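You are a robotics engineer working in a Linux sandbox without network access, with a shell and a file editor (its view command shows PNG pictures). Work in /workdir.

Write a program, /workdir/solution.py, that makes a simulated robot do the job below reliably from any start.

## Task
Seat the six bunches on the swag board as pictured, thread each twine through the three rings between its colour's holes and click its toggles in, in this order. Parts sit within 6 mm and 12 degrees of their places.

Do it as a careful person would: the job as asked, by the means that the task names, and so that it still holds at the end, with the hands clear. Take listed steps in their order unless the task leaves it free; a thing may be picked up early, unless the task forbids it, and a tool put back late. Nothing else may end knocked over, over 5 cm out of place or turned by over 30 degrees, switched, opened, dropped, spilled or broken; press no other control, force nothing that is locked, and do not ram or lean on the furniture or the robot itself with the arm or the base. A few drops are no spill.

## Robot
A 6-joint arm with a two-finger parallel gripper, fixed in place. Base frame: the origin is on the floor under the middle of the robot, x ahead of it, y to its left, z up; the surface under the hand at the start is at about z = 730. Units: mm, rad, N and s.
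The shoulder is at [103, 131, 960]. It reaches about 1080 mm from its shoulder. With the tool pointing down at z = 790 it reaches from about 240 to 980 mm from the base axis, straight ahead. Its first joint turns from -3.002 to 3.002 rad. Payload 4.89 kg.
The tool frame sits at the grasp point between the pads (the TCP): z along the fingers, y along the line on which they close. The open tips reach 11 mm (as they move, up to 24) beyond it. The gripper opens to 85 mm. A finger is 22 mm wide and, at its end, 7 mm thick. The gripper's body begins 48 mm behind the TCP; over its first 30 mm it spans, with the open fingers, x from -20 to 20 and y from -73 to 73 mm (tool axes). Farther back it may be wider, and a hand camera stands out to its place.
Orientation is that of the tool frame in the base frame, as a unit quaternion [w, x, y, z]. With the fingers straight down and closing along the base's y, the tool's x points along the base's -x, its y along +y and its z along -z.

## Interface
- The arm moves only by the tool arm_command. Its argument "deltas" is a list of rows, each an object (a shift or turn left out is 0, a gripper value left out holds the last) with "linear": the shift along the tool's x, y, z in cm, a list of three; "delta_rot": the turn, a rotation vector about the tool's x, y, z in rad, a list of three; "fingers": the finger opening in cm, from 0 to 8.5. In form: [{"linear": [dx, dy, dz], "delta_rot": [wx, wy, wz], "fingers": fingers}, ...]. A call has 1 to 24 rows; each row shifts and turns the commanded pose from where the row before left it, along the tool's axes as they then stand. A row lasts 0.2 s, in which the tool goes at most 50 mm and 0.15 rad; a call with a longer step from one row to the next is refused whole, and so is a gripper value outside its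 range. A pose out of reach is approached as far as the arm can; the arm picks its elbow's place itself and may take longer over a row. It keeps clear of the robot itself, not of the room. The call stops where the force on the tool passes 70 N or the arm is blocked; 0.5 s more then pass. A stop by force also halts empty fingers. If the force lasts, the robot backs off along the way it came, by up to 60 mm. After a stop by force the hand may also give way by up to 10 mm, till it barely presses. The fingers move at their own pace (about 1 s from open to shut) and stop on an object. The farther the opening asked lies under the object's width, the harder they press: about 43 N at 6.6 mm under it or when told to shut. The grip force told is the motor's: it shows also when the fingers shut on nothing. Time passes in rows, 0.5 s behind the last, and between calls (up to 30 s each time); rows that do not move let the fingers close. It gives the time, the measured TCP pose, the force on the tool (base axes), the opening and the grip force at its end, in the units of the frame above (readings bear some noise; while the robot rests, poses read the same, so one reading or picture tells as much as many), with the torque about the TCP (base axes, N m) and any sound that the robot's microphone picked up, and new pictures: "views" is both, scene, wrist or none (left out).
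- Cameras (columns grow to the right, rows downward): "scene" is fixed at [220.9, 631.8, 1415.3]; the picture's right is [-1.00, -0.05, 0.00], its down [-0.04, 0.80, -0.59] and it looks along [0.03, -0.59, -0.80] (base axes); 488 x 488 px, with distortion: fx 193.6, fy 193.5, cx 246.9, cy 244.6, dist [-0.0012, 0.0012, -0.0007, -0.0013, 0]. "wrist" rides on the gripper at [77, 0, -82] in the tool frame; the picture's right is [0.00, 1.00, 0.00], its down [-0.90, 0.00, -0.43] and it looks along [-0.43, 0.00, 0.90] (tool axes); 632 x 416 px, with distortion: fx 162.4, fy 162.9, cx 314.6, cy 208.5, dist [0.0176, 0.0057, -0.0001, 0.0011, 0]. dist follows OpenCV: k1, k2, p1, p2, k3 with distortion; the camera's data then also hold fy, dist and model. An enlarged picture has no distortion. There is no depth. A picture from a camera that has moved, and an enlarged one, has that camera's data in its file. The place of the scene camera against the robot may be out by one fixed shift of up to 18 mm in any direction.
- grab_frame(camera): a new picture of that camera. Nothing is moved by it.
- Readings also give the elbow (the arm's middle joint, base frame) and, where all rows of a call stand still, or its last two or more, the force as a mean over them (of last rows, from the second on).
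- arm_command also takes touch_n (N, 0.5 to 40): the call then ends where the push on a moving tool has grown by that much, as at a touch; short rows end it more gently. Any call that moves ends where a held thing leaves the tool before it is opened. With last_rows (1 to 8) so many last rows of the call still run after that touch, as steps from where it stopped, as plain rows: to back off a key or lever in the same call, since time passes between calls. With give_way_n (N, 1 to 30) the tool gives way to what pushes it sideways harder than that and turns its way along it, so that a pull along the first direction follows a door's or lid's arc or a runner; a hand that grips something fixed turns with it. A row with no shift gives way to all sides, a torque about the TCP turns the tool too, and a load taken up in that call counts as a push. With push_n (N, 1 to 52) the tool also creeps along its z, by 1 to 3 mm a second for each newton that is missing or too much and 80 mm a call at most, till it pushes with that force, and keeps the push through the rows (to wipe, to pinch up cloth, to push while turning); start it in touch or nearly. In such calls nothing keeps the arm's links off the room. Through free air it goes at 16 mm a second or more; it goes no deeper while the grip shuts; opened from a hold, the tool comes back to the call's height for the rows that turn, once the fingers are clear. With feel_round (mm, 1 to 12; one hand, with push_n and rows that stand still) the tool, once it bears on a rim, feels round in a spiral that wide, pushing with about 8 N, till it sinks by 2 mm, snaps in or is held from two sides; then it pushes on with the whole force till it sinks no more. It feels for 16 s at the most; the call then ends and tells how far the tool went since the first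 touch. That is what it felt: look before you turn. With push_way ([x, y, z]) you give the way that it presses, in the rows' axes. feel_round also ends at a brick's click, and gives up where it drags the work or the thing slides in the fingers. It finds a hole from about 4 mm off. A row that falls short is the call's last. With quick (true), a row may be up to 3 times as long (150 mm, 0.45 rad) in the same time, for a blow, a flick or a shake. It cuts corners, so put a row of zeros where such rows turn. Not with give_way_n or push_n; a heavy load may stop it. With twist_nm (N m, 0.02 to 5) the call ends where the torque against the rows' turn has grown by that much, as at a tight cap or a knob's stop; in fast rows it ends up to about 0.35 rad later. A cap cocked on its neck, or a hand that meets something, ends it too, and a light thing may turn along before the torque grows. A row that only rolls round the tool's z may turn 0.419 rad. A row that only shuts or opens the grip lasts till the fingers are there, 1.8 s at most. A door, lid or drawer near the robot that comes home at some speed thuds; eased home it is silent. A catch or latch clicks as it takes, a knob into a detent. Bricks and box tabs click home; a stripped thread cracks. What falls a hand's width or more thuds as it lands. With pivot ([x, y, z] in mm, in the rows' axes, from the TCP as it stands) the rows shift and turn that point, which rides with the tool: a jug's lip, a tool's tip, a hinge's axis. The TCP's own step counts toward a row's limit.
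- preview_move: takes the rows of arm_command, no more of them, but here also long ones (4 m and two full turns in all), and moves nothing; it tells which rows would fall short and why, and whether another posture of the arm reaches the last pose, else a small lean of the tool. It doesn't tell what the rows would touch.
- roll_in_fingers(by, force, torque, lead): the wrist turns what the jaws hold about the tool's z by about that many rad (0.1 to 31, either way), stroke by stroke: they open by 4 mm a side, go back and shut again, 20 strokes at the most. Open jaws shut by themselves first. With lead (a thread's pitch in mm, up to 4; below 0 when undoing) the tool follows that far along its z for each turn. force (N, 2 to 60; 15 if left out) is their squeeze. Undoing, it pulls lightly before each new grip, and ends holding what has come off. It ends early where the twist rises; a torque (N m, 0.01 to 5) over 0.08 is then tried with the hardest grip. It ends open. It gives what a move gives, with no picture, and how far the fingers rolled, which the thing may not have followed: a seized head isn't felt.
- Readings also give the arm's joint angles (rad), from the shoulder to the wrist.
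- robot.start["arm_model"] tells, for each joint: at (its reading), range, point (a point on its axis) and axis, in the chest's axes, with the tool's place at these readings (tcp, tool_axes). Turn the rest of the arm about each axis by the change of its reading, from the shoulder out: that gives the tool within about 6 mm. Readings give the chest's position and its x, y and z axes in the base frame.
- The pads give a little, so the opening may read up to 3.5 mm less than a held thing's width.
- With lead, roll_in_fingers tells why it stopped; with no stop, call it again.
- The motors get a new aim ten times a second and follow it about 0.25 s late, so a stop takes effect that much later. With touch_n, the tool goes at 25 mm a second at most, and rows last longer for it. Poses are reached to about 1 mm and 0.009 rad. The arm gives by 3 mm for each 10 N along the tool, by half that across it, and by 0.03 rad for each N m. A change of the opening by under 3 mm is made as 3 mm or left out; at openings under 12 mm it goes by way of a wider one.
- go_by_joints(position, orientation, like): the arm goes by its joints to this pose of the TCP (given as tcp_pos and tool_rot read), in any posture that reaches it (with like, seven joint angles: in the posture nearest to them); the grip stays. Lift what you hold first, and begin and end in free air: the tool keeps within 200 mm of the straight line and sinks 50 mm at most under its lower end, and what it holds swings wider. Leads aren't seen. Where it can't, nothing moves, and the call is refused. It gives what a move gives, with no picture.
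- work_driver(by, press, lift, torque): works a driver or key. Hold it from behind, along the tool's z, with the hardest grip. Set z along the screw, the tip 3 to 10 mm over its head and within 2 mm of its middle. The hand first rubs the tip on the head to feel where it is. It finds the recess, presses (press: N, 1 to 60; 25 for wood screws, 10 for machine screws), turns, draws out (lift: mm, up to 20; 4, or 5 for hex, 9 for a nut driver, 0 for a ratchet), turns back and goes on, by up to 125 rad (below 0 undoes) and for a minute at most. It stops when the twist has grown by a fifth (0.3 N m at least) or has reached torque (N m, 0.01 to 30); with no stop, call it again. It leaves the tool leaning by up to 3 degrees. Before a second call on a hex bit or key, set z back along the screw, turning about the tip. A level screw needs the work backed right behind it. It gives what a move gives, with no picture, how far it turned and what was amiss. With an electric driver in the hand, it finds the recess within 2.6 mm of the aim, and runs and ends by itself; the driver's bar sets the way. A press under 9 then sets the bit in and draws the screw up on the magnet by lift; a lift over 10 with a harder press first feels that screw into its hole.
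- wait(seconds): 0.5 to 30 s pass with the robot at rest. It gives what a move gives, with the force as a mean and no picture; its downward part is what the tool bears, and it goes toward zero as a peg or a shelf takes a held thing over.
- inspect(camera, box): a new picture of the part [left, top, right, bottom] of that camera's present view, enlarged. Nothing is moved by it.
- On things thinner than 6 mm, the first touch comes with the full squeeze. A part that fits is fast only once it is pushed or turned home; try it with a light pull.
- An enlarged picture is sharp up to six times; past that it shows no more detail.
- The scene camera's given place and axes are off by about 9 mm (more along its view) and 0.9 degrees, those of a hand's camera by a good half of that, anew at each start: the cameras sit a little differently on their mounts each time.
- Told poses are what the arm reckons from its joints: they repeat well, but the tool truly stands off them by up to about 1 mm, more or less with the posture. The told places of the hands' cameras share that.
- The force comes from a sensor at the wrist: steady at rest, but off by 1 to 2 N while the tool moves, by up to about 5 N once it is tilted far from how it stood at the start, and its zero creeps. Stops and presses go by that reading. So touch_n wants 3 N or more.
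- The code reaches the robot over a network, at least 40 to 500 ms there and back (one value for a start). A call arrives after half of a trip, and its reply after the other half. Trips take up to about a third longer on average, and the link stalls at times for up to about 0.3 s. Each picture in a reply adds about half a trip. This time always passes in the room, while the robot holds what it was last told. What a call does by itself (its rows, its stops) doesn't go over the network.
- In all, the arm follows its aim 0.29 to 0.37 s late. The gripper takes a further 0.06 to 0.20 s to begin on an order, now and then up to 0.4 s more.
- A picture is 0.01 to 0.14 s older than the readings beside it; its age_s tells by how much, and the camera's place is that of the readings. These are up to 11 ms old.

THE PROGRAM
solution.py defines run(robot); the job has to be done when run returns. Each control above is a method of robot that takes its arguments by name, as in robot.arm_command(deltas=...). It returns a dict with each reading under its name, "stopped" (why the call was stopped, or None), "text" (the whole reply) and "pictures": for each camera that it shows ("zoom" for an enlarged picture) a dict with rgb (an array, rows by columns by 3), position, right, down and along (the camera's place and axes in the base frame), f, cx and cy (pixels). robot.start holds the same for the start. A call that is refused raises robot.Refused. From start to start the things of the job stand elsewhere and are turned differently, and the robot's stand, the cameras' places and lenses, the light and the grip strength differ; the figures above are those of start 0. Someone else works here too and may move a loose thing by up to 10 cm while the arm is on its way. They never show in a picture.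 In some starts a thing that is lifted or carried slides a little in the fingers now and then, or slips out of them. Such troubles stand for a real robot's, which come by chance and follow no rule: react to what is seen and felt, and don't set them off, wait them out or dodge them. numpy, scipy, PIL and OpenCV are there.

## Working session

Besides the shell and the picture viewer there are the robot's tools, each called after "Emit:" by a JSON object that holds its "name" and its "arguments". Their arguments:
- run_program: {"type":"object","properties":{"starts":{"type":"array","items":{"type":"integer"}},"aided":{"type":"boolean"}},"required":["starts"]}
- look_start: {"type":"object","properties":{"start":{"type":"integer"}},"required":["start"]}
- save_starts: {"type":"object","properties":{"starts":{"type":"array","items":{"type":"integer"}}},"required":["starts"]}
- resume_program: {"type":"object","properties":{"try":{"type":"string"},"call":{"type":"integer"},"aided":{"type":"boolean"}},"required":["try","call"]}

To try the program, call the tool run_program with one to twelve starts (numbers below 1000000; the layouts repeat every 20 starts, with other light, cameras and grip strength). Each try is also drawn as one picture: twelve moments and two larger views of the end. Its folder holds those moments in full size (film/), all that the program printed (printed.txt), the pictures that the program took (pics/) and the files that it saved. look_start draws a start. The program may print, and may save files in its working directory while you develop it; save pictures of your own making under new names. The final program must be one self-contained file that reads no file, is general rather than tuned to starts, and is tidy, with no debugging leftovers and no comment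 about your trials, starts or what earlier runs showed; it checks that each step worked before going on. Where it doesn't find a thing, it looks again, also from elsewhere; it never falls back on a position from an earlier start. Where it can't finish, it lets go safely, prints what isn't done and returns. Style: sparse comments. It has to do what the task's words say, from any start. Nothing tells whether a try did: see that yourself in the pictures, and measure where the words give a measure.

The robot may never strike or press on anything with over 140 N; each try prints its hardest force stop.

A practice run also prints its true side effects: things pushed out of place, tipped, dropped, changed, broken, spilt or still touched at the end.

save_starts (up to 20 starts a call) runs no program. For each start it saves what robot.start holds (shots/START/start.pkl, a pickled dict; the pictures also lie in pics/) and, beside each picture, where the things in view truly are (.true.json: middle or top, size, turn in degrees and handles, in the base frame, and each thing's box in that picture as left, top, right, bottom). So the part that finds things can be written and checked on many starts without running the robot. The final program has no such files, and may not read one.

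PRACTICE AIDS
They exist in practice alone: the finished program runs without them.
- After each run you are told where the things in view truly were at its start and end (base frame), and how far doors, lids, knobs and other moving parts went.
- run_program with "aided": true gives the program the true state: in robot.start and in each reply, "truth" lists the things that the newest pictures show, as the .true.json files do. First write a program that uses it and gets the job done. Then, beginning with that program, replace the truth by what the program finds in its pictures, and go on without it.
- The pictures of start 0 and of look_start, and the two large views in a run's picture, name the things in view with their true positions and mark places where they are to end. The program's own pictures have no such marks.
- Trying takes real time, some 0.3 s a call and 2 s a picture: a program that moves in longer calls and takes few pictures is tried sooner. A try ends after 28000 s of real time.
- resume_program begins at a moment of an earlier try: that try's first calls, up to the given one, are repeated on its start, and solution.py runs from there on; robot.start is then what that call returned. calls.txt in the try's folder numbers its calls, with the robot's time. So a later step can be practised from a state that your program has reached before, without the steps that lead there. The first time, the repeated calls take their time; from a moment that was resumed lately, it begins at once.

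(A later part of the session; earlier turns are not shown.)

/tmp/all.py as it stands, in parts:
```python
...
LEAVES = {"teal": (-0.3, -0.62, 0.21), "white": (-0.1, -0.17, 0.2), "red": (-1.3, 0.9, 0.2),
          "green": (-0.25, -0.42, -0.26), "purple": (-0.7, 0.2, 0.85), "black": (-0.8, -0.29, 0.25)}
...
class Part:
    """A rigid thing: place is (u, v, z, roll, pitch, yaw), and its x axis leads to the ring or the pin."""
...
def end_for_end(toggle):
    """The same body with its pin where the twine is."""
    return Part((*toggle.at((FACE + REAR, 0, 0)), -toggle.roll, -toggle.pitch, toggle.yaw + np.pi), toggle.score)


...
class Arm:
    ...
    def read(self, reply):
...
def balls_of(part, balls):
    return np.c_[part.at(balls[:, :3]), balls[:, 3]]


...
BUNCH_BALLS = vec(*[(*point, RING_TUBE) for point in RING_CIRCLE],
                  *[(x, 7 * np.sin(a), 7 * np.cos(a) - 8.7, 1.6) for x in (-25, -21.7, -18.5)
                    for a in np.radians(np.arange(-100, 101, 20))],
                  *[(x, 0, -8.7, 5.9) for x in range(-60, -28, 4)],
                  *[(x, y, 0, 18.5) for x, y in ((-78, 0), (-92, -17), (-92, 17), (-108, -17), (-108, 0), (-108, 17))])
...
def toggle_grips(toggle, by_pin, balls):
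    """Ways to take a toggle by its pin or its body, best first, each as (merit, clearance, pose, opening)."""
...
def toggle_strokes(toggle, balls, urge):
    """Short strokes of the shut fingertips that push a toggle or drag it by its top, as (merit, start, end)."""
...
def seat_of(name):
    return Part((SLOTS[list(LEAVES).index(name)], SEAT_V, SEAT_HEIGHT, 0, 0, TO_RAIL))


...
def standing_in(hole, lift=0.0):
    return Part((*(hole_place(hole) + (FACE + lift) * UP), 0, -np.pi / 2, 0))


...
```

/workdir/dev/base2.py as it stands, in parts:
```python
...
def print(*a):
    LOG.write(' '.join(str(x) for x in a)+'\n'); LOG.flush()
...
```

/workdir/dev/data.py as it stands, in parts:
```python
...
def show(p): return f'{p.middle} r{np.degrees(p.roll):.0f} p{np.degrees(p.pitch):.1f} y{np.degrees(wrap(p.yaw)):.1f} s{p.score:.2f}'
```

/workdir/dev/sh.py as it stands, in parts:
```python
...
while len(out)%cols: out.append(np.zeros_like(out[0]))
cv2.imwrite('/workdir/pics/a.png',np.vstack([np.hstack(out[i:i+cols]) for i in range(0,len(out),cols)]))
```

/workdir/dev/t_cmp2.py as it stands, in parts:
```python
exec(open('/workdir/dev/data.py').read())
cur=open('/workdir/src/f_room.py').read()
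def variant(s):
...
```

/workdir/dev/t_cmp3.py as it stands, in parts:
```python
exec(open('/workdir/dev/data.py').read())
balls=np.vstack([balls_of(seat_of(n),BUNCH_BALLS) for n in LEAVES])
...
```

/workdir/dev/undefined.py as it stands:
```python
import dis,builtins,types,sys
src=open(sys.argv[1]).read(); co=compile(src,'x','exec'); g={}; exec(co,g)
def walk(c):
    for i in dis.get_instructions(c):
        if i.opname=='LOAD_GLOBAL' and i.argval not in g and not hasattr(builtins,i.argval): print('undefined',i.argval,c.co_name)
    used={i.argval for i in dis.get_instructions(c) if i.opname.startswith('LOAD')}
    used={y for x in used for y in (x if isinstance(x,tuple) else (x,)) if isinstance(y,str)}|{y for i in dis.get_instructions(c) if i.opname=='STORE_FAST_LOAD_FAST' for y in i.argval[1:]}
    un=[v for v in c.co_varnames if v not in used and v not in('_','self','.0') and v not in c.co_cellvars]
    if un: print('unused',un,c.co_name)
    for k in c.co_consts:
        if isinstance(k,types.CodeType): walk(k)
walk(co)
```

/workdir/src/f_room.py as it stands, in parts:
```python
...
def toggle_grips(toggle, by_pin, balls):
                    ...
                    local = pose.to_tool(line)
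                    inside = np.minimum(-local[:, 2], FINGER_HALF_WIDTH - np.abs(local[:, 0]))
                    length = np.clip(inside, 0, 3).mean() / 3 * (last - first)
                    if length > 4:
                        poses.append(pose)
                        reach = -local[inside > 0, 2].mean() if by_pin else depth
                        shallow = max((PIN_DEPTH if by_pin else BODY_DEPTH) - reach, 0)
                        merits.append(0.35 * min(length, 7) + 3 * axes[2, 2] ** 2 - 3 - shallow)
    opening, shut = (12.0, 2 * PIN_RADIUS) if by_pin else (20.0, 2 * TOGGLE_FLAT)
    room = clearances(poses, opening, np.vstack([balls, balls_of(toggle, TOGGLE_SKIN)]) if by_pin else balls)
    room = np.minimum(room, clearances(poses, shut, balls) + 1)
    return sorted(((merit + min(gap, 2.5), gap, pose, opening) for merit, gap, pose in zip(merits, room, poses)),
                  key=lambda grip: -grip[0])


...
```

View /workdir/runs/049_start56/film.png

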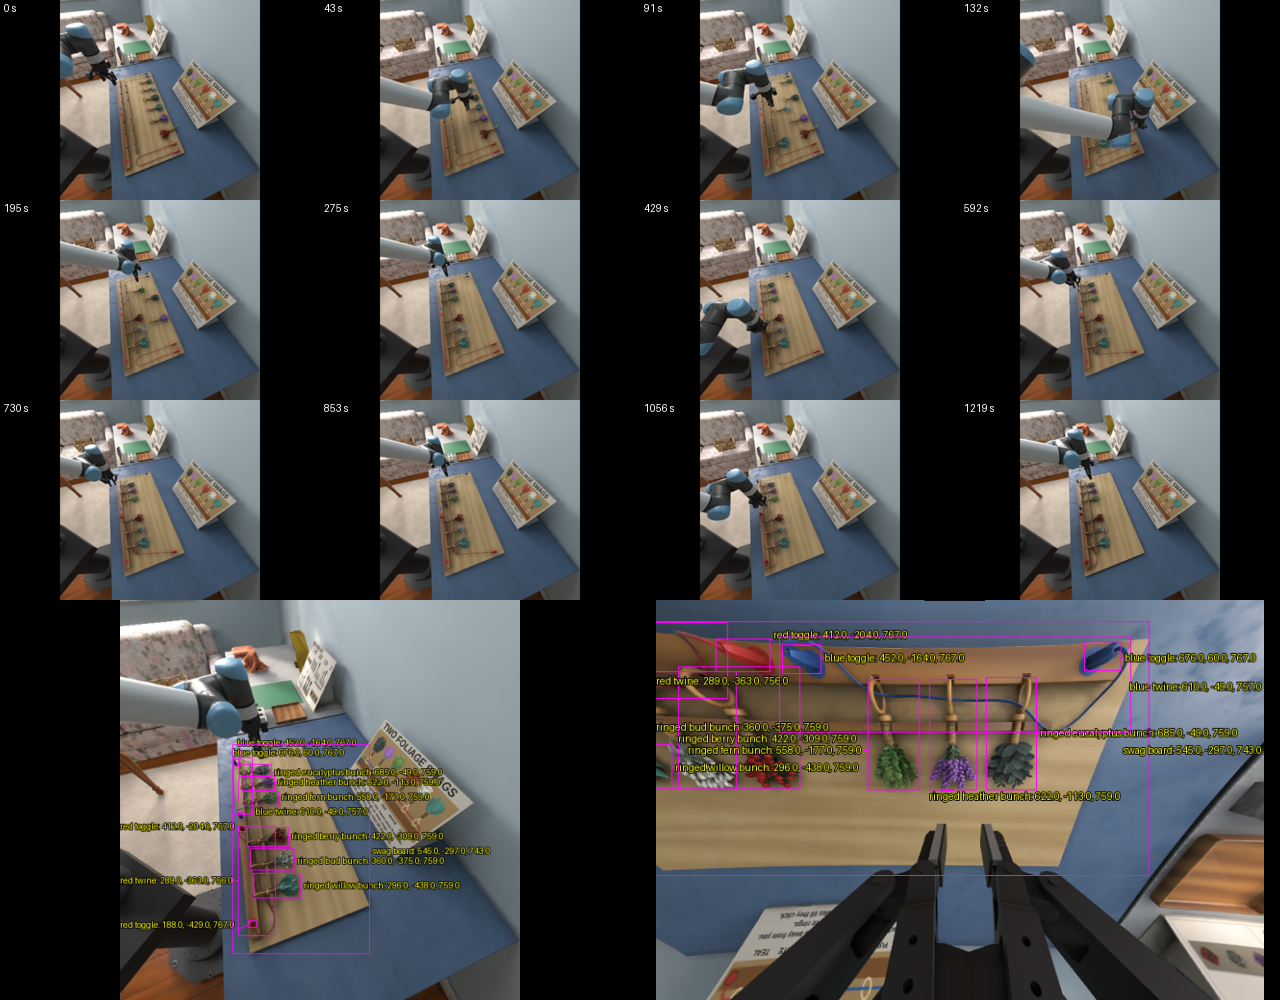

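```bash
cd /workdir; cat > dev/t_fuzz.py <<'E'
exec(open('/workdir/dev/data.py').read())
import traceback, warnings
warnings.simplefilter('error')
rng=np.random.default_rng(1)
balls=np.vstack([balls_of(seat_of(n),BUNCH_BALLS) for n in LEAVES])
ts=[standing_in(1,3),Part((0,0,25,0,np.pi/2,0)),Part((0,0,25,0.3,-1.3,1)),Part((0,0,25,0.3,-1.9,1))]+[Part((rng.uniform(-450,450),rng.uniform(-220,220),rng.uniform(0,30),rng.uniform(-.6,.6),rng.uniform(-1.7,1.7),rng.uniform(-4,4))) for _ in range(14)]
for t in ts:
    o=[]
    for f in (lambda:toggle_grips(t,False,balls),lambda:toggle_grips(t,True,balls),lambda:toggle_grips(end_for_end(t),True,balls),lambda:toggle_strokes(t,balls,3)):
        try: o.append(len(f()))
        except Exception as e: o.append(repr(e)[:50])
    print(show(t),o)
E
python3 dev/t_fuzz.py; cat src/[a-h]_*.py > /tmp/all.py; python3 - <<'E'
import ast,re
s=open('/tmp/all.py').read(); t=ast.parse(s)
names=set()
for n in ast.walk(t):
    if isinstance(n,(ast.FunctionDef,ast.ClassDef)): names.add(n.name)
    if isinstance(n,ast.Name) and isinstance(n.ctx,ast.Store): names.add(n.id)
    if isinstance(n,ast.Attribute) and isinstance(n.ctx,ast.Store): names.add(n.attr)
    if isinstance(n,ast.arg): names.add(n.arg)
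    if isinstance(n,ast.alias): names.add(n.asname or n.name)
print([n for n in names if len(re.findall(r'\b'+re.escape(n)+r'\b',s))<2])
E
```

```text
[-28.  158.   33.6] r0 p-90.0 y0.0 s0.00 ["RuntimeWarning('Mean of empty slice.')", "RuntimeWarning('Mean of empty slice.')", "RuntimeWarning('Mean of empty slice.')", 1728]
[ 0.  0. 25.] r0 p90.0 y0.0 s0.00 ["RuntimeWarning('Mean of empty slice.')", "RuntimeWarning('Mean of empty slice.')", "RuntimeWarning('Mean of empty slice.')", 1728]
[ 0.  0. 25.] r17 p-74.5 y57.3 s0.00 [42, 12, 42, 1728]
[ 0.  0. 25.] r17 p-108.9 y57.3 s0.00 ["RuntimeWarning('Mean of empty slice.')", "RuntimeWarning('Mean of empty slice.')", "RuntimeWarning('Mean of empty slice.')", 1728]
[ 10.6 198.2   4.3] r31 p-36.7 y-35.1 s0.00 [468, 252, 522, 1728]
[294.9 -40.   16.5] r-32 p49.4 y17.5 s0.00 [312, 363, 141, 1728]
[-153.2  126.9    9.1] r-3 p-71.3 y-44.4 s0.00 [98, 28, 98, 1728]
[-266.9 -104.6   22.5] r-15 p-2.9 y-139.6 s0.00 [778, 637, 711, 1728]
[415.5  98.9  16.2] r-15 p-66.1 y-144.6 s0.00 [126, 36, 126, 1728]
[  14.5 -169.    18.7] r19 p22.0 y-168.7 s0.00 [656, 667, 437, 1728]
[-414.4   12.6   13.8] r-30 p27.5 y161.6 s0.00 [540, 582, 312, 1728]
[  83.6 -105.6   25.2] r1 p2.1 y116.0 s0.00 [790, 715, 651, 1728]
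[-316.9  140.6   20.5] r20 p-60.1 y138.6 s0.00 [206, 76, 226, 1728]
[-277.8 -184.1   25.7] r25 p73.4 y-12.9 s0.00 [70, 70, 20, 1728]
[-203.4 -216.9   19.4] r15 p65.4 y-100.0 s0.00 [126, 126, 36, 1728]
[-256.3   61.3   24.2] r32 p-68.1 y-8.2 s0.00 [126, 36, 126, 1728]
[355.2 -34.   17.7] r-33 p33.8 y-167.9 s0.00 [504, 552, 282, 1728]
[294.1 169.6  19.8] r-17 p52.3 y-132.2 s0.00 [261, 306, 108, 1728]
['__call__', 'run']
```

```bash
cd /workdir; python3 - <<'E'
p='src/f_room.py'; s=open(p).read()
a="    opening, shut = (12.0"
assert s.count(a)==1
s=s.replace(a,"    if not poses:\n        return []\n"+a)
open(p,'w').write(s)
E
python3 dev/t_fuzz.py | head -4; cat src/[a-h]_*.py > solution.py; python3 dev/undefined.py solution.py; awk 'length>120' solution.py; grep -n -E 'open\(|pickle|truth|log\(.*#|print\(' solution.py; grep -n '#' solution.py | grep -v -- '-----'; python3 -c "import solution"; rm -rf __pycache__; cp -r src src_bak_050; md5sum solution.py
```

```text
[-28.  158.   33.6] r0 p-90.0 y0.0 s0.00 [0, 0, 0, 1728]
[ 0.  0. 25.] r0 p90.0 y0.0 s0.00 [0, 0, 0, 1728]
[ 0.  0. 25.] r17 p-74.5 y57.3 s0.00 [42, 12, 42, 1728]
[ 0.  0. 25.] r17 p-108.9 y57.3 s0.00 [0, 0, 0, 1728]
1716:            print(f"Stopped: {trouble}")
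1718:    print("Not done: " + "; ".join(left) if left else "Done: six bunches seated, two twines threaded, four toggles in.")
20:# Boxes as (u0, u1, v0, v1, top): the rail with the holes, the rail with the notches.
310:# The tones of the leaves, in the pictured order from the red end, and those of other things.
467:# Along a toggle's axis: where the twine enters, where the taper ends, the face, the end of the pin.
816:# Each finger as boxes: half width, thickness, and from where to where behind its tip.
819:# The gripper's body, the wrist and the camera, as (low, high) corners about the fingertips.
822:# Fingertips that reach less far below a toggle's axis may ride up over its facets or off its pin.
1028:# The room asked for the fingers; where a toggle lies tight, they may brush a rail.
1031:# For each twine: the hole of the toggle that leads, that of the other, and its bunches in the order of threading.
1286:        # A bunch that has left its seat may hide it.
1483:        # The pin is turned a little away from the rail, to leave room for taking it.
1595:        # Rising toward the hole keeps the twine slack.
4ed090ab77fb7ab2adfe69ff7eefa500  solution.py
```

Emit:
{"name": "run_program", "arguments": {"starts": [100,101,102,103,104,105,106,107,108,109]}}

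```text
start 100: the program ran to its end; ended at 1017 s after 627 calls; force stops 0; side effects: none; picture: runs/050_start100/film.png
truly, at the start (base frame, mm): ringed willow bunch middle [539.0, -366.0, 759.0], turned 45.0 degrees; ringed bud bunch middle [688.0, -217.0, 759.0], turned 45.0 degrees; ringed berry bunch middle [391.0, -514.0, 759.0], turned 45.0 degrees; ringed fern bunch middle [762.0, -143.0, 759.0], turned 45.0 degrees; ringed heather bunch middle [465.0, -440.0, 759.0], turned 45.0 degrees; ringed eucalyptus bunch middle [614.0, -292.0, 759.0], turned 45.0 degrees; red twine middle [251.0, -520.0, 743.0]; red toggle middle [334.0, -633.0, 747.0], turned 45.0 degrees; red toggle middle [365.0, -602.0, 747.0], turned 45.0 degrees; blue twine middle [767.0, -3.0, 743.0]; swag board middle [509.0, -261.0, 743.0], turned 45.0 degrees
truly, at the end (base frame, mm): ringed willow bunch middle [262.0, -402.0, 759.0], turned 45.0 degrees; ringed bud bunch middle [325.0, -338.0, 759.0], turned 45.0 degrees; ringed berry bunch middle [389.0, -275.0, 759.0], turned 45.0 degrees; ringed fern bunch middle [524.0, -140.0, 759.0], turned 45.0 degrees; ringed heather bunch middle [587.0, -77.0, 759.0], turned 45.0 degrees; ringed eucalyptus bunch middle [651.0, -14.0, 759.0], turned 45.0 degrees; red twine middle [262.0, -327.0, 756.0]; red toggle middle [377.0, -169.0, 767.0], turned 111.0 degrees; blue twine middle [578.0, -11.0, 755.0]; blue toggle middle [641.0, 95.0, 767.0], turned -133.0 degrees; blue toggle middle [417.0, -129.0, 767.0], turned -169.0 degrees; swag board middle [509.0, -261.0, 743.0], turned 45.0 degrees
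Done: six bunches seated, two twines threaded, four toggles in.

start 101: the program ran to its end; ended at 834 s after 590 calls; force stops 0; side effects: none; picture: runs/050_start101/film.png
truly, at the start (base frame, mm): ringed willow bunch middle [610.0, -507.0, 759.0], turned 45.0 degrees; ringed bud bunch middle [759.0, -359.0, 759.0], turned 45.0 degrees; ringed berry bunch middle [462.0, -656.0, 759.0], turned 45.0 degrees; ringed fern bunch middle [833.0, -284.0, 759.0], turned 45.0 degrees; ringed heather bunch middle [536.0, -582.0, 759.0], turned 45.0 degrees; ringed eucalyptus bunch middle [684.0, -433.0, 759.0], turned 45.0 degrees; red twine middle [322.0, -661.0, 743.0]; red toggle middle [404.0, -774.0, 747.0], turned 45.0 degrees; red toggle middle [435.0, -743.0, 747.0], turned 45.0 degrees; blue twine middle [838.0, -145.0, 743.0]; blue toggle middle [951.0, -227.0, 747.0], turned 45.0 degrees; blue toggle middle [920.0, -258.0, 747.0], turned 45.0 degrees; swag board middle [580.0, -403.0, 743.0], turned 45.0 degrees
truly, at the end (base frame, mm): ringed willow bunch middle [332.0, -545.0, 759.0], turned 45.0 degrees; ringed bud bunch middle [396.0, -479.0, 759.0], turned 45.0 degrees; ringed berry bunch middle [459.0, -416.0, 759.0], turned 45.0 degrees; ringed fern bunch middle [594.0, -282.0, 759.0], turned 45.0 degrees; ringed heather bunch middle [658.0, -219.0, 759.0], turned 45.0 degrees; ringed eucalyptus bunch middle [722.0, -156.0, 759.0], turned 45.0 degrees; red twine middle [336.0, -468.0, 755.0]; red toggle middle [224.0, -535.0, 767.0], turned -138.0 degrees; red toggle middle [448.0, -310.0, 767.0], turned -162.0 degrees; blue twine middle [647.0, -156.0, 756.0]; blue toggle middle [712.0, -46.0, 767.0], turned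 -135.0 degrees; blue toggle middle [487.0, -271.0, 767.0], turned -19.0 degrees; swag board middle [580.0, -403.0, 743.0], turned 45.0 degrees
Done: six bunches seated, two twines threaded, four toggles in.

start 102: the program ran to its end; ended at 1098 s after 654 calls; force stops 0; side effects: none; picture: runs/050_start102/film.png
truly, at the start (base frame, mm): ringed willow bunch middle [433.0, -472.0, 759.0], turned 45.0 degrees; ringed bud bunch middle [582.0, -324.0, 759.0], turned 45.0 degrees; ringed berry bunch middle [285.0, -621.0, 759.0], turned 45.0 degrees; ringed fern bunch middle [656.0, -249.0, 759.0], turned 45.0 degrees; ringed heather bunch middle [359.0, -546.0, 759.0], turned 45.0 degrees; ringed eucalyptus bunch middle [508.0, -398.0, 759.0], turned 45.0 degrees; red twine middle [145.0, -626.0, 743.0]; red toggle middle [227.0, -739.0, 747.0], turned 45.0 degrees; red toggle middle [258.0, -708.0, 747.0], turned 45.0 degrees; blue twine middle [661.0, -110.0, 743.0]; blue toggle middle [775.0, -192.0, 747.0], turned 45.0 degrees; blue toggle middle [743.0, -223.0, 747.0], turned 45.0 degrees; swag board middle [403.0, -368.0, 743.0], turned 45.0 degrees; swag leaflet middle [736.0, -586.0, 863.0], turned -144.0 degrees
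truly, at the end (base frame, mm): ringed willow bunch middle [155.0, -509.0, 759.0], turned 45.0 degrees; ringed bud bunch middle [219.0, -445.0, 759.0], turned 44.0 degrees; ringed berry bunch middle [282.0, -382.0, 759.0], turned 44.0 degrees; ringed fern bunch middle [417.0, -247.0, 759.0], turned 45.0 degrees; ringed heather bunch middle [481.0, -185.0, 759.0], turned 45.0 degrees; ringed eucalyptus bunch middle [544.0, -120.0, 759.0], turned 45.0 degrees; red twine middle [156.0, -434.0, 756.0]; red toggle middle [47.0, -499.0, 767.0], turned 152.0 degrees; red toggle middle [271.0, -275.0, 767.0], turned -131.0 degrees; blue twine middle [470.0, -122.0, 756.0]; blue toggle middle [535.0, -11.0, 767.0], turned -134.0 degrees; blue toggle middle [310.0, -235.0, 767.0], turned 15.0 degrees; swag board middle [403.0, -368.0, 743.0], turned 45.0 degrees
Done: six bunches seated, two twines threaded, four toggles in.

start 103: the program ran to its end; ended at 837 s after 592 calls; force stops 0; side effects: none; picture: runs/050_start103/film.png
truly, at the start (base frame, mm): ringed willow bunch middle [590.0, -78.0, 759.0], turned 90.0 degrees; ringed bud bunch middle [590.0, 132.0, 759.0], turned 90.0 degrees; ringed berry bunch middle [590.0, -288.0, 759.0], turned 90.0 degrees; ringed fern bunch middle [590.0, 238.0, 759.0], turned 90.0 degrees; ringed heather bunch middle [590.0, -182.0, 759.0], turned 90.0 degrees; ringed eucalyptus bunch middle [590.0, 28.0, 759.0], turned 90.0 degrees; red twine middle [495.0, -390.0, 743.0]; red toggle middle [633.0, -412.0, 747.0], turned 90.0 degrees; red toggle middle [633.0, -368.0, 747.0], turned 90.0 degrees; blue twine middle [495.0, 340.0, 743.0]; blue toggle middle [633.0, 362.0, 747.0], turned 90.0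 degrees; blue toggle middle [633.0, 318.0, 747.0], turned 90.0 degrees; swag board middle [495.0, -25.0, 743.0], turned 90.0 degrees
truly, at the end (base frame, mm): ringed willow bunch middle [419.0, -300.0, 759.0], turned 89.0 degrees; ringed bud bunch middle [419.0, -209.0, 759.0], turned 90.0 degrees; ringed berry bunch middle [419.0, -120.0, 759.0], turned 89.0 degrees; ringed fern bunch middle [420.0, 70.0, 759.0], turned 90.0 degrees; ringed heather bunch middle [420.0, 159.0, 759.0], turned 90.0 degrees; ringed eucalyptus bunch middle [420.0, 250.0, 759.0], turned 90.0 degrees; red twine middle [366.0, -249.0, 754.0]; red toggle middle [336.0, -53.0, 767.0], turned 155.0 degrees; blue twine middle [369.0, 193.0, 755.0]; blue toggle middle [336.0, 320.0, 767.0], turned -90.0 degrees; blue toggle middle [336.0, 3.0, 767.0], turned -60.0 degrees; swag board middle [495.0, -25.0, 743.0], turned 90.0 degrees
Done: six bunches seated, two twines threaded, four toggles in.

start 104: the program ran to its end; ended at 946 s after 601 calls; force stops 0; side effects: none; picture: runs/050_start104/film.png
truly, at the start (base frame, mm): ringed willow bunch middle [610.0, -437.0, 759.0], turned 45.0 degrees; ringed bud bunch middle [759.0, -288.0, 759.0], turned 45.0 degrees; ringed berry bunch middle [462.0, -585.0, 759.0], turned 45.0 degrees; ringed fern bunch middle [833.0, -214.0, 759.0], turned 45.0 degrees; ringed heather bunch middle [536.0, -511.0, 759.0], turned 45.0 degrees; ringed eucalyptus bunch middle [684.0, -362.0, 759.0], turned 45.0 degrees; red twine middle [322.0, -590.0, 743.0]; red toggle middle [404.0, -704.0, 747.0], turned 45.0 degrees; red toggle middle [435.0, -673.0, 747.0], turned 45.0 degrees; blue twine middle [838.0, -74.0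, 743.0]; blue toggle middle [951.0, -156.0, 747.0], turned 45.0 degrees; blue toggle middle [920.0, -187.0, 747.0], turned 45.0 degrees; swag board middle [580.0, -332.0, 743.0], turned 45.0 degrees
truly, at the end (base frame, mm): ringed willow bunch middle [333.0, -474.0, 759.0], turned 46.0 degrees; ringed bud bunch middle [396.0, -409.0, 759.0], turned 45.0 degrees; ringed berry bunch middle [459.0, -346.0, 759.0], turned 45.0 degrees; ringed fern bunch middle [592.0, -211.0, 759.0], turned 45.0 degrees; ringed heather bunch middle [657.0, -148.0, 759.0], turned 45.0 degrees; ringed eucalyptus bunch middle [720.0, -84.0, 759.0], turned 45.0 degrees; red twine middle [335.0, -398.0, 756.0]; red toggle middle [448.0, -240.0, 767.0], turned 170.0 degrees; blue twine middle [644.0, -86.0, 757.0]; blue toggle middle [711.0, 24.0, 767.0], turned -135.0 degrees; blue toggle middle [487.0, -200.0, 767.0], turned -140.0 degrees; swag board middle [580.0, -332.0, 743.0], turned 45.0 degrees
Done: six bunches seated, two twines threaded, four toggles in.

start 105: the program ran to its end; ended at 957 s after 613 calls; force stops 0; side effects: none; picture: runs/050_start105/film.png
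truly, at the start (base frame, mm): ringed willow bunch middle [504.0, -472.0, 759.0], turned 45.0 degrees; ringed bud bunch middle [652.0, -324.0, 759.0], turned 45.0 degrees; ringed berry bunch middle [355.0, -621.0, 759.0], turned 45.0 degrees; ringed fern bunch middle [727.0, -249.0, 759.0], turned 45.0 degrees; ringed heather bunch middle [430.0, -546.0, 759.0], turned 45.0 degrees; ringed eucalyptus bunch middle [578.0, -398.0, 759.0], turned 45.0 degrees; red twine middle [216.0, -626.0, 743.0]; red toggle middle [298.0, -739.0, 747.0], turned 45.0 degrees; red toggle middle [329.0, -708.0, 747.0], turned 45.0 degrees; blue twine middle [732.0, -110.0, 743.0]; blue toggle middle [845.0, -192.0, 747.0], turned 45.0 degrees; blue toggle middle [814.0, -223.0, 747.0], turned 45.0 degrees; swag board middle [474.0, -368.0, 743.0], turned 45.0 degrees
truly, at the end (base frame, mm): ringed willow bunch middle [225.0, -509.0, 759.0], turned 44.0 degrees; ringed bud bunch middle [289.0, -446.0, 759.0], turned 45.0 degrees; ringed berry bunch middle [353.0, -382.0, 759.0], turned 44.0 degrees; ringed fern bunch middle [487.0, -248.0, 759.0], turned 45.0 degrees; ringed heather bunch middle [551.0, -184.0, 759.0], turned 45.0 degrees; ringed eucalyptus bunch middle [614.0, -120.0, 759.0], turned 45.0 degrees; red twine middle [221.0, -436.0, 754.0]; red toggle middle [117.0, -499.0, 767.0], turned 171.0 degrees; red toggle middle [341.0, -275.0, 767.0], turned 171.0 degrees; blue twine middle [540.0, -118.0, 754.0]; blue toggle middle [605.0, -12.0, 767.0], turned -106.0 degrees; blue toggle middle [381.0, -235.0, 767.0], turned -21.0 degrees; swag board middle [474.0, -368.0, 743.0], turned 45.0 degrees
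Done: six bunches seated, two twines threaded, four toggles in.

start 106: the program ran to its end; ended at 1079 s after 662 calls; force stops 0; side effects: none; picture: runs/050_start106/film.png
truly, at the start (base frame, mm): ringed willow bunch middle [539.0, -437.0, 759.0], turned 45.0 degrees; ringed bud bunch middle [688.0, -288.0, 759.0], turned 45.0 degrees; ringed berry bunch middle [391.0, -585.0, 759.0], turned 45.0 degrees; ringed fern bunch middle [762.0, -214.0, 759.0], turned 45.0 degrees; ringed heather bunch middle [465.0, -511.0, 759.0], turned 45.0 degrees; ringed eucalyptus bunch middle [614.0, -362.0, 759.0], turned 45.0 degrees; red twine middle [251.0, -590.0, 743.0]; red toggle middle [334.0, -704.0, 747.0], turned 45.0 degrees; red toggle middle [365.0, -673.0, 747.0], turned 45.0 degrees; blue twine middle [767.0, -74.0, 743.0]; blue toggle middle [881.0, -156.0, 747.0], turned 45.0 degrees; blue toggle middle [850.0, -187.0, 747.0], turned 45.0 degrees; swag board middle [509.0, -332.0, 743.0], turned 45.0 degrees
truly, at the end (base frame, mm): ringed willow bunch middle [262.0, -474.0, 759.0], turned 45.0 degrees; ringed bud bunch middle [326.0, -411.0, 759.0], turned 45.0 degrees; ringed berry bunch middle [389.0, -346.0, 759.0], turned 45.0 degrees; ringed fern bunch middle [523.0, -211.0, 759.0], turned 45.0 degrees; ringed heather bunch middle [586.0, -148.0, 759.0], turned 45.0 degrees; ringed eucalyptus bunch middle [650.0, -85.0, 759.0], turned 45.0 degrees; red twine middle [263.0, -399.0, 756.0]; red toggle middle [377.0, -240.0, 767.0], turned 169.0 degrees; blue twine middle [576.0, -85.0, 756.0]; blue toggle middle [641.0, 24.0, 767.0], turned -91.0 degrees; blue toggle middle [417.0, -200.0, 767.0], turned -165.0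 degrees; swag board middle [509.0, -332.0, 743.0], turned 45.0 degrees
Done: six bunches seated, two twines threaded, four toggles in.

start 107: the program ran to its end; ended at 855 s after 594 calls; force stops 0; side effects: none; picture: runs/050_start107/film.png
truly, at the start (base frame, mm): ringed willow bunch middle [504.0, -472.0, 759.0], turned 45.0 degrees; ringed bud bunch middle [652.0, -324.0, 759.0], turned 45.0 degrees; ringed berry bunch middle [355.0, -621.0, 759.0], turned 45.0 degrees; ringed fern bunch middle [727.0, -249.0, 759.0], turned 45.0 degrees; ringed heather bunch middle [430.0, -546.0, 759.0], turned 45.0 degrees; ringed eucalyptus bunch middle [578.0, -398.0, 759.0], turned 45.0 degrees; red twine middle [216.0, -626.0, 743.0]; red toggle middle [298.0, -739.0, 747.0], turned 45.0 degrees; red toggle middle [329.0, -708.0, 747.0], turned 45.0 degrees; blue twine middle [732.0, -110.0, 743.0]; blue toggle middle [845.0, -192.0, 747.0], turned 45.0 degrees; blue toggle middle [814.0, -223.0, 747.0], turned 45.0 degrees; swag board middle [474.0, -368.0, 743.0], turned 45.0 degrees
truly, at the end (base frame, mm): ringed willow bunch middle [226.0, -508.0, 759.0], turned 45.0 degrees; ringed bud bunch middle [290.0, -445.0, 759.0], turned 45.0 degrees; ringed berry bunch middle [353.0, -381.0, 759.0], turned 45.0 degrees; ringed fern bunch middle [488.0, -247.0, 759.0], turned 45.0 degrees; ringed heather bunch middle [552.0, -183.0, 759.0], turned 45.0 degrees; ringed eucalyptus bunch middle [615.0, -120.0, 759.0], turned 45.0 degrees; red twine middle [227.0, -433.0, 756.0]; red toggle middle [342.0, -275.0, 767.0], turned 170.0 degrees; blue twine middle [541.0, -121.0, 756.0]; blue toggle middle [605.0, -11.0, 767.0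], turned -134.0 degrees; blue toggle middle [381.0, -235.0, 767.0], turned -80.0 degrees; swag board middle [474.0, -368.0, 743.0], turned 45.0 degrees
Done: six bunches seated, two twines threaded, four toggles in.

start 108: the program ran to its end; ended at 879 s after 606 calls; force stops 0; side effects: none; picture: runs/050_start108/film.png
truly, at the start (base frame, mm): ringed willow bunch middle [575.0, -543.0, 759.0], turned 45.0 degrees; ringed bud bunch middle [723.0, -394.0, 759.0], turned 45.0 degrees; ringed berry bunch middle [426.0, -691.0, 759.0], turned 45.0 degrees; ringed fern bunch middle [816.0, -317.0, 759.0], turned 51.0 degrees; ringed heather bunch middle [501.0, -617.0, 759.0], turned 45.0 degrees; ringed eucalyptus bunch middle [649.0, -468.0, 759.0], turned 45.0 degrees; red twine middle [287.0, -696.0, 743.0]; red toggle middle [369.0, -810.0, 747.0], turned 45.0 degrees; red toggle middle [400.0, -779.0, 747.0], turned 45.0 degrees; blue twine middle [803.0, -180.0, 743.0]; blue toggle middle [916.0, -262.0, 747.0], turned 45.0 degrees; blue toggle middle [885.0, -293.0, 747.0], turned 45.0 degrees; swag board middle [545.0, -438.0, 743.0], turned 45.0 degrees
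truly, at the end (base frame, mm): ringed willow bunch middle [297.0, -580.0, 759.0], turned 45.0 degrees; ringed bud bunch middle [360.0, -516.0, 759.0], turned 45.0 degrees; ringed berry bunch middle [424.0, -453.0, 759.0], turned 45.0 degrees; ringed fern bunch middle [558.0, -318.0, 759.0], turned 45.0 degrees; ringed heather bunch middle [622.0, -254.0, 759.0], turned 45.0 degrees; ringed eucalyptus bunch middle [686.0, -190.0, 759.0], turned 45.0 degrees; red twine middle [298.0, -506.0, 756.0]; red toggle middle [188.0, -570.0, 767.0], turned -160.0 degrees; red toggle middle [412.0, -346.0, 767.0], turned 170.0 degrees; blue twine middle [609.0, -193.0, 756.0]; blue toggle middle [676.0, -82.0, 767.0], turned -134.0 degrees; blue toggle middle [452.0, -306.0, 767.0], turned -81.0 degrees; swag board middle [545.0, -438.0, 743.0], turned 45.0 degrees
Done: six bunches seated, two twines threaded, four toggles in.

start 109: the program ran to its end; ended at 1045 s after 651 calls; force stops 0; side effects: none; picture: runs/050_start109/film.png
truly, at the start (base frame, mm): ringed willow bunch middle [610.0, -507.0, 759.0], turned 45.0 degrees; ringed bud bunch middle [759.0, -359.0, 759.0], turned 45.0 degrees; ringed berry bunch middle [462.0, -656.0, 759.0], turned 45.0 degrees; ringed fern bunch middle [833.0, -284.0, 759.0], turned 45.0 degrees; ringed heather bunch middle [536.0, -582.0, 759.0], turned 45.0 degrees; ringed eucalyptus bunch middle [684.0, -433.0, 759.0], turned 45.0 degrees; red twine middle [322.0, -661.0, 743.0]; red toggle middle [404.0, -774.0, 747.0], turned 45.0 degrees; red toggle middle [435.0, -743.0, 747.0], turned 45.0 degrees; blue twine middle [838.0, -145.0, 743.0]; blue toggle middle [951.0, -227.0, 747.0], turned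 45.0 degrees; blue toggle middle [920.0, -258.0, 747.0], turned 45.0 degrees; swag board middle [580.0, -403.0, 743.0], turned 45.0 degrees
truly, at the end (base frame, mm): ringed willow bunch middle [331.0, -545.0, 759.0], turned 43.0 degrees; ringed bud bunch middle [395.0, -481.0, 759.0], turned 45.0 degrees; ringed berry bunch middle [458.0, -417.0, 759.0], turned 45.0 degrees; ringed fern bunch middle [593.0, -282.0, 759.0], turned 45.0 degrees; ringed heather bunch middle [656.0, -219.0, 759.0], turned 45.0 degrees; ringed eucalyptus bunch middle [720.0, -154.0, 759.0], turned 46.0 degrees; red twine middle [333.0, -470.0, 756.0]; red toggle middle [224.0, -535.0, 767.0], turned -140.0 degrees; red toggle middle [448.0, -310.0, 767.0], turned 111.0 degrees; blue twine middle [647.0, -156.0, 756.0]; blue toggle middle [712.0, -47.0, 767.0], turned -134.0 degrees; blue toggle middle [487.0, -271.0, 767.0], turned -45.0 degrees; swag board middle [580.0, -403.0, 743.0], turned 45.0 degrees
Done: six bunches seated, two twines threaded, four toggles in.
```

```bash
cd /workdir; ls runs/050_start100 runs/050_start100/film; ls runs/050_start100/pics | tail -8; ls runs/050_start100/pics | wc -l; tail -5 runs/050_start100/calls.txt; cat runs/050_start100/printed.txt; cat runs/050_start100/pics/$(ls runs/050_start100/pics | grep json | tail -1) | head -c 600
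```

```text
runs/050_start100:
calls.txt
film
film.png
pics
printed.txt
solution.py

runs/050_start100/film:
00_0s.png
01_44s.png
02_77s.png
03_115s.png
04_162s.png
05_226s.png
06_363s.png
07_500s.png
08_652s.png
09_763s.png
10_894s.png
11_1017s.png
677_zoom.json
677_zoom.png
679_zoom.json
679_zoom.png
681_zoom.json
681_zoom.png
683_zoom.json
683_zoom.png
412
623 1012.5 s arm_command
624 1012.7 s inspect
625 1014.9 s arm_command
626 1015.1 s inspect
627 1017.1 s arm_command
Done: six bunches seated, two twines threaded, four toggles in.
{"position": [533.0, -28.4, 916.8], "right": [0.7077, 0.7066, -0.0021], "down": [0.6383, -0.6381, 0.4305], "along": [0.3028, -0.306, -0.9026], "f": 982.9, "cx": 866.3, "cy": 554.3, "age_s": 0.053}
```

```bash
cd /workdir; cat > dev/final_sheet.py <<'E'
import sys,glob,cv2,numpy as np
# the last 26 pictures: 2 for each hole, then 3 for each ring
rows=[]
for d in sys.argv[1:]:
    fs=sorted(glob.glob(f'/workdir/runs/{d}/pics/*_zoom.png'),key=lambda f:int(f.split('/')[-1].split('_')[0]))[-26:]
    pick=[fs[i] for i in (0,2,4,6)]+[fs[8+3*k+1] for k in range(6)]
    ims=[]
    for f in pick:
        i=cv2.imread(f); h,w=i.shape[:2]; ims.append(cv2.resize(i[:,(w-h)//2:(w+h)//2],(190,190),interpolation=cv2.INTER_AREA))
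    r=np.hstack(ims); cv2.putText(r,d[-3:],(3,16),0,0.6,(0,255,255),2,cv2.LINE_AA); rows.append(r)
cv2.imwrite('/workdir/pics/a.png',np.vstack(rows))
E
python3 dev/final_sheet.py 050_start10{0,1,2,3,4}; cp pics/a.png pics/b.png; python3 dev/final_sheet.py 050_start10{5,6,7,8,9}
```

```text
(no output)
```

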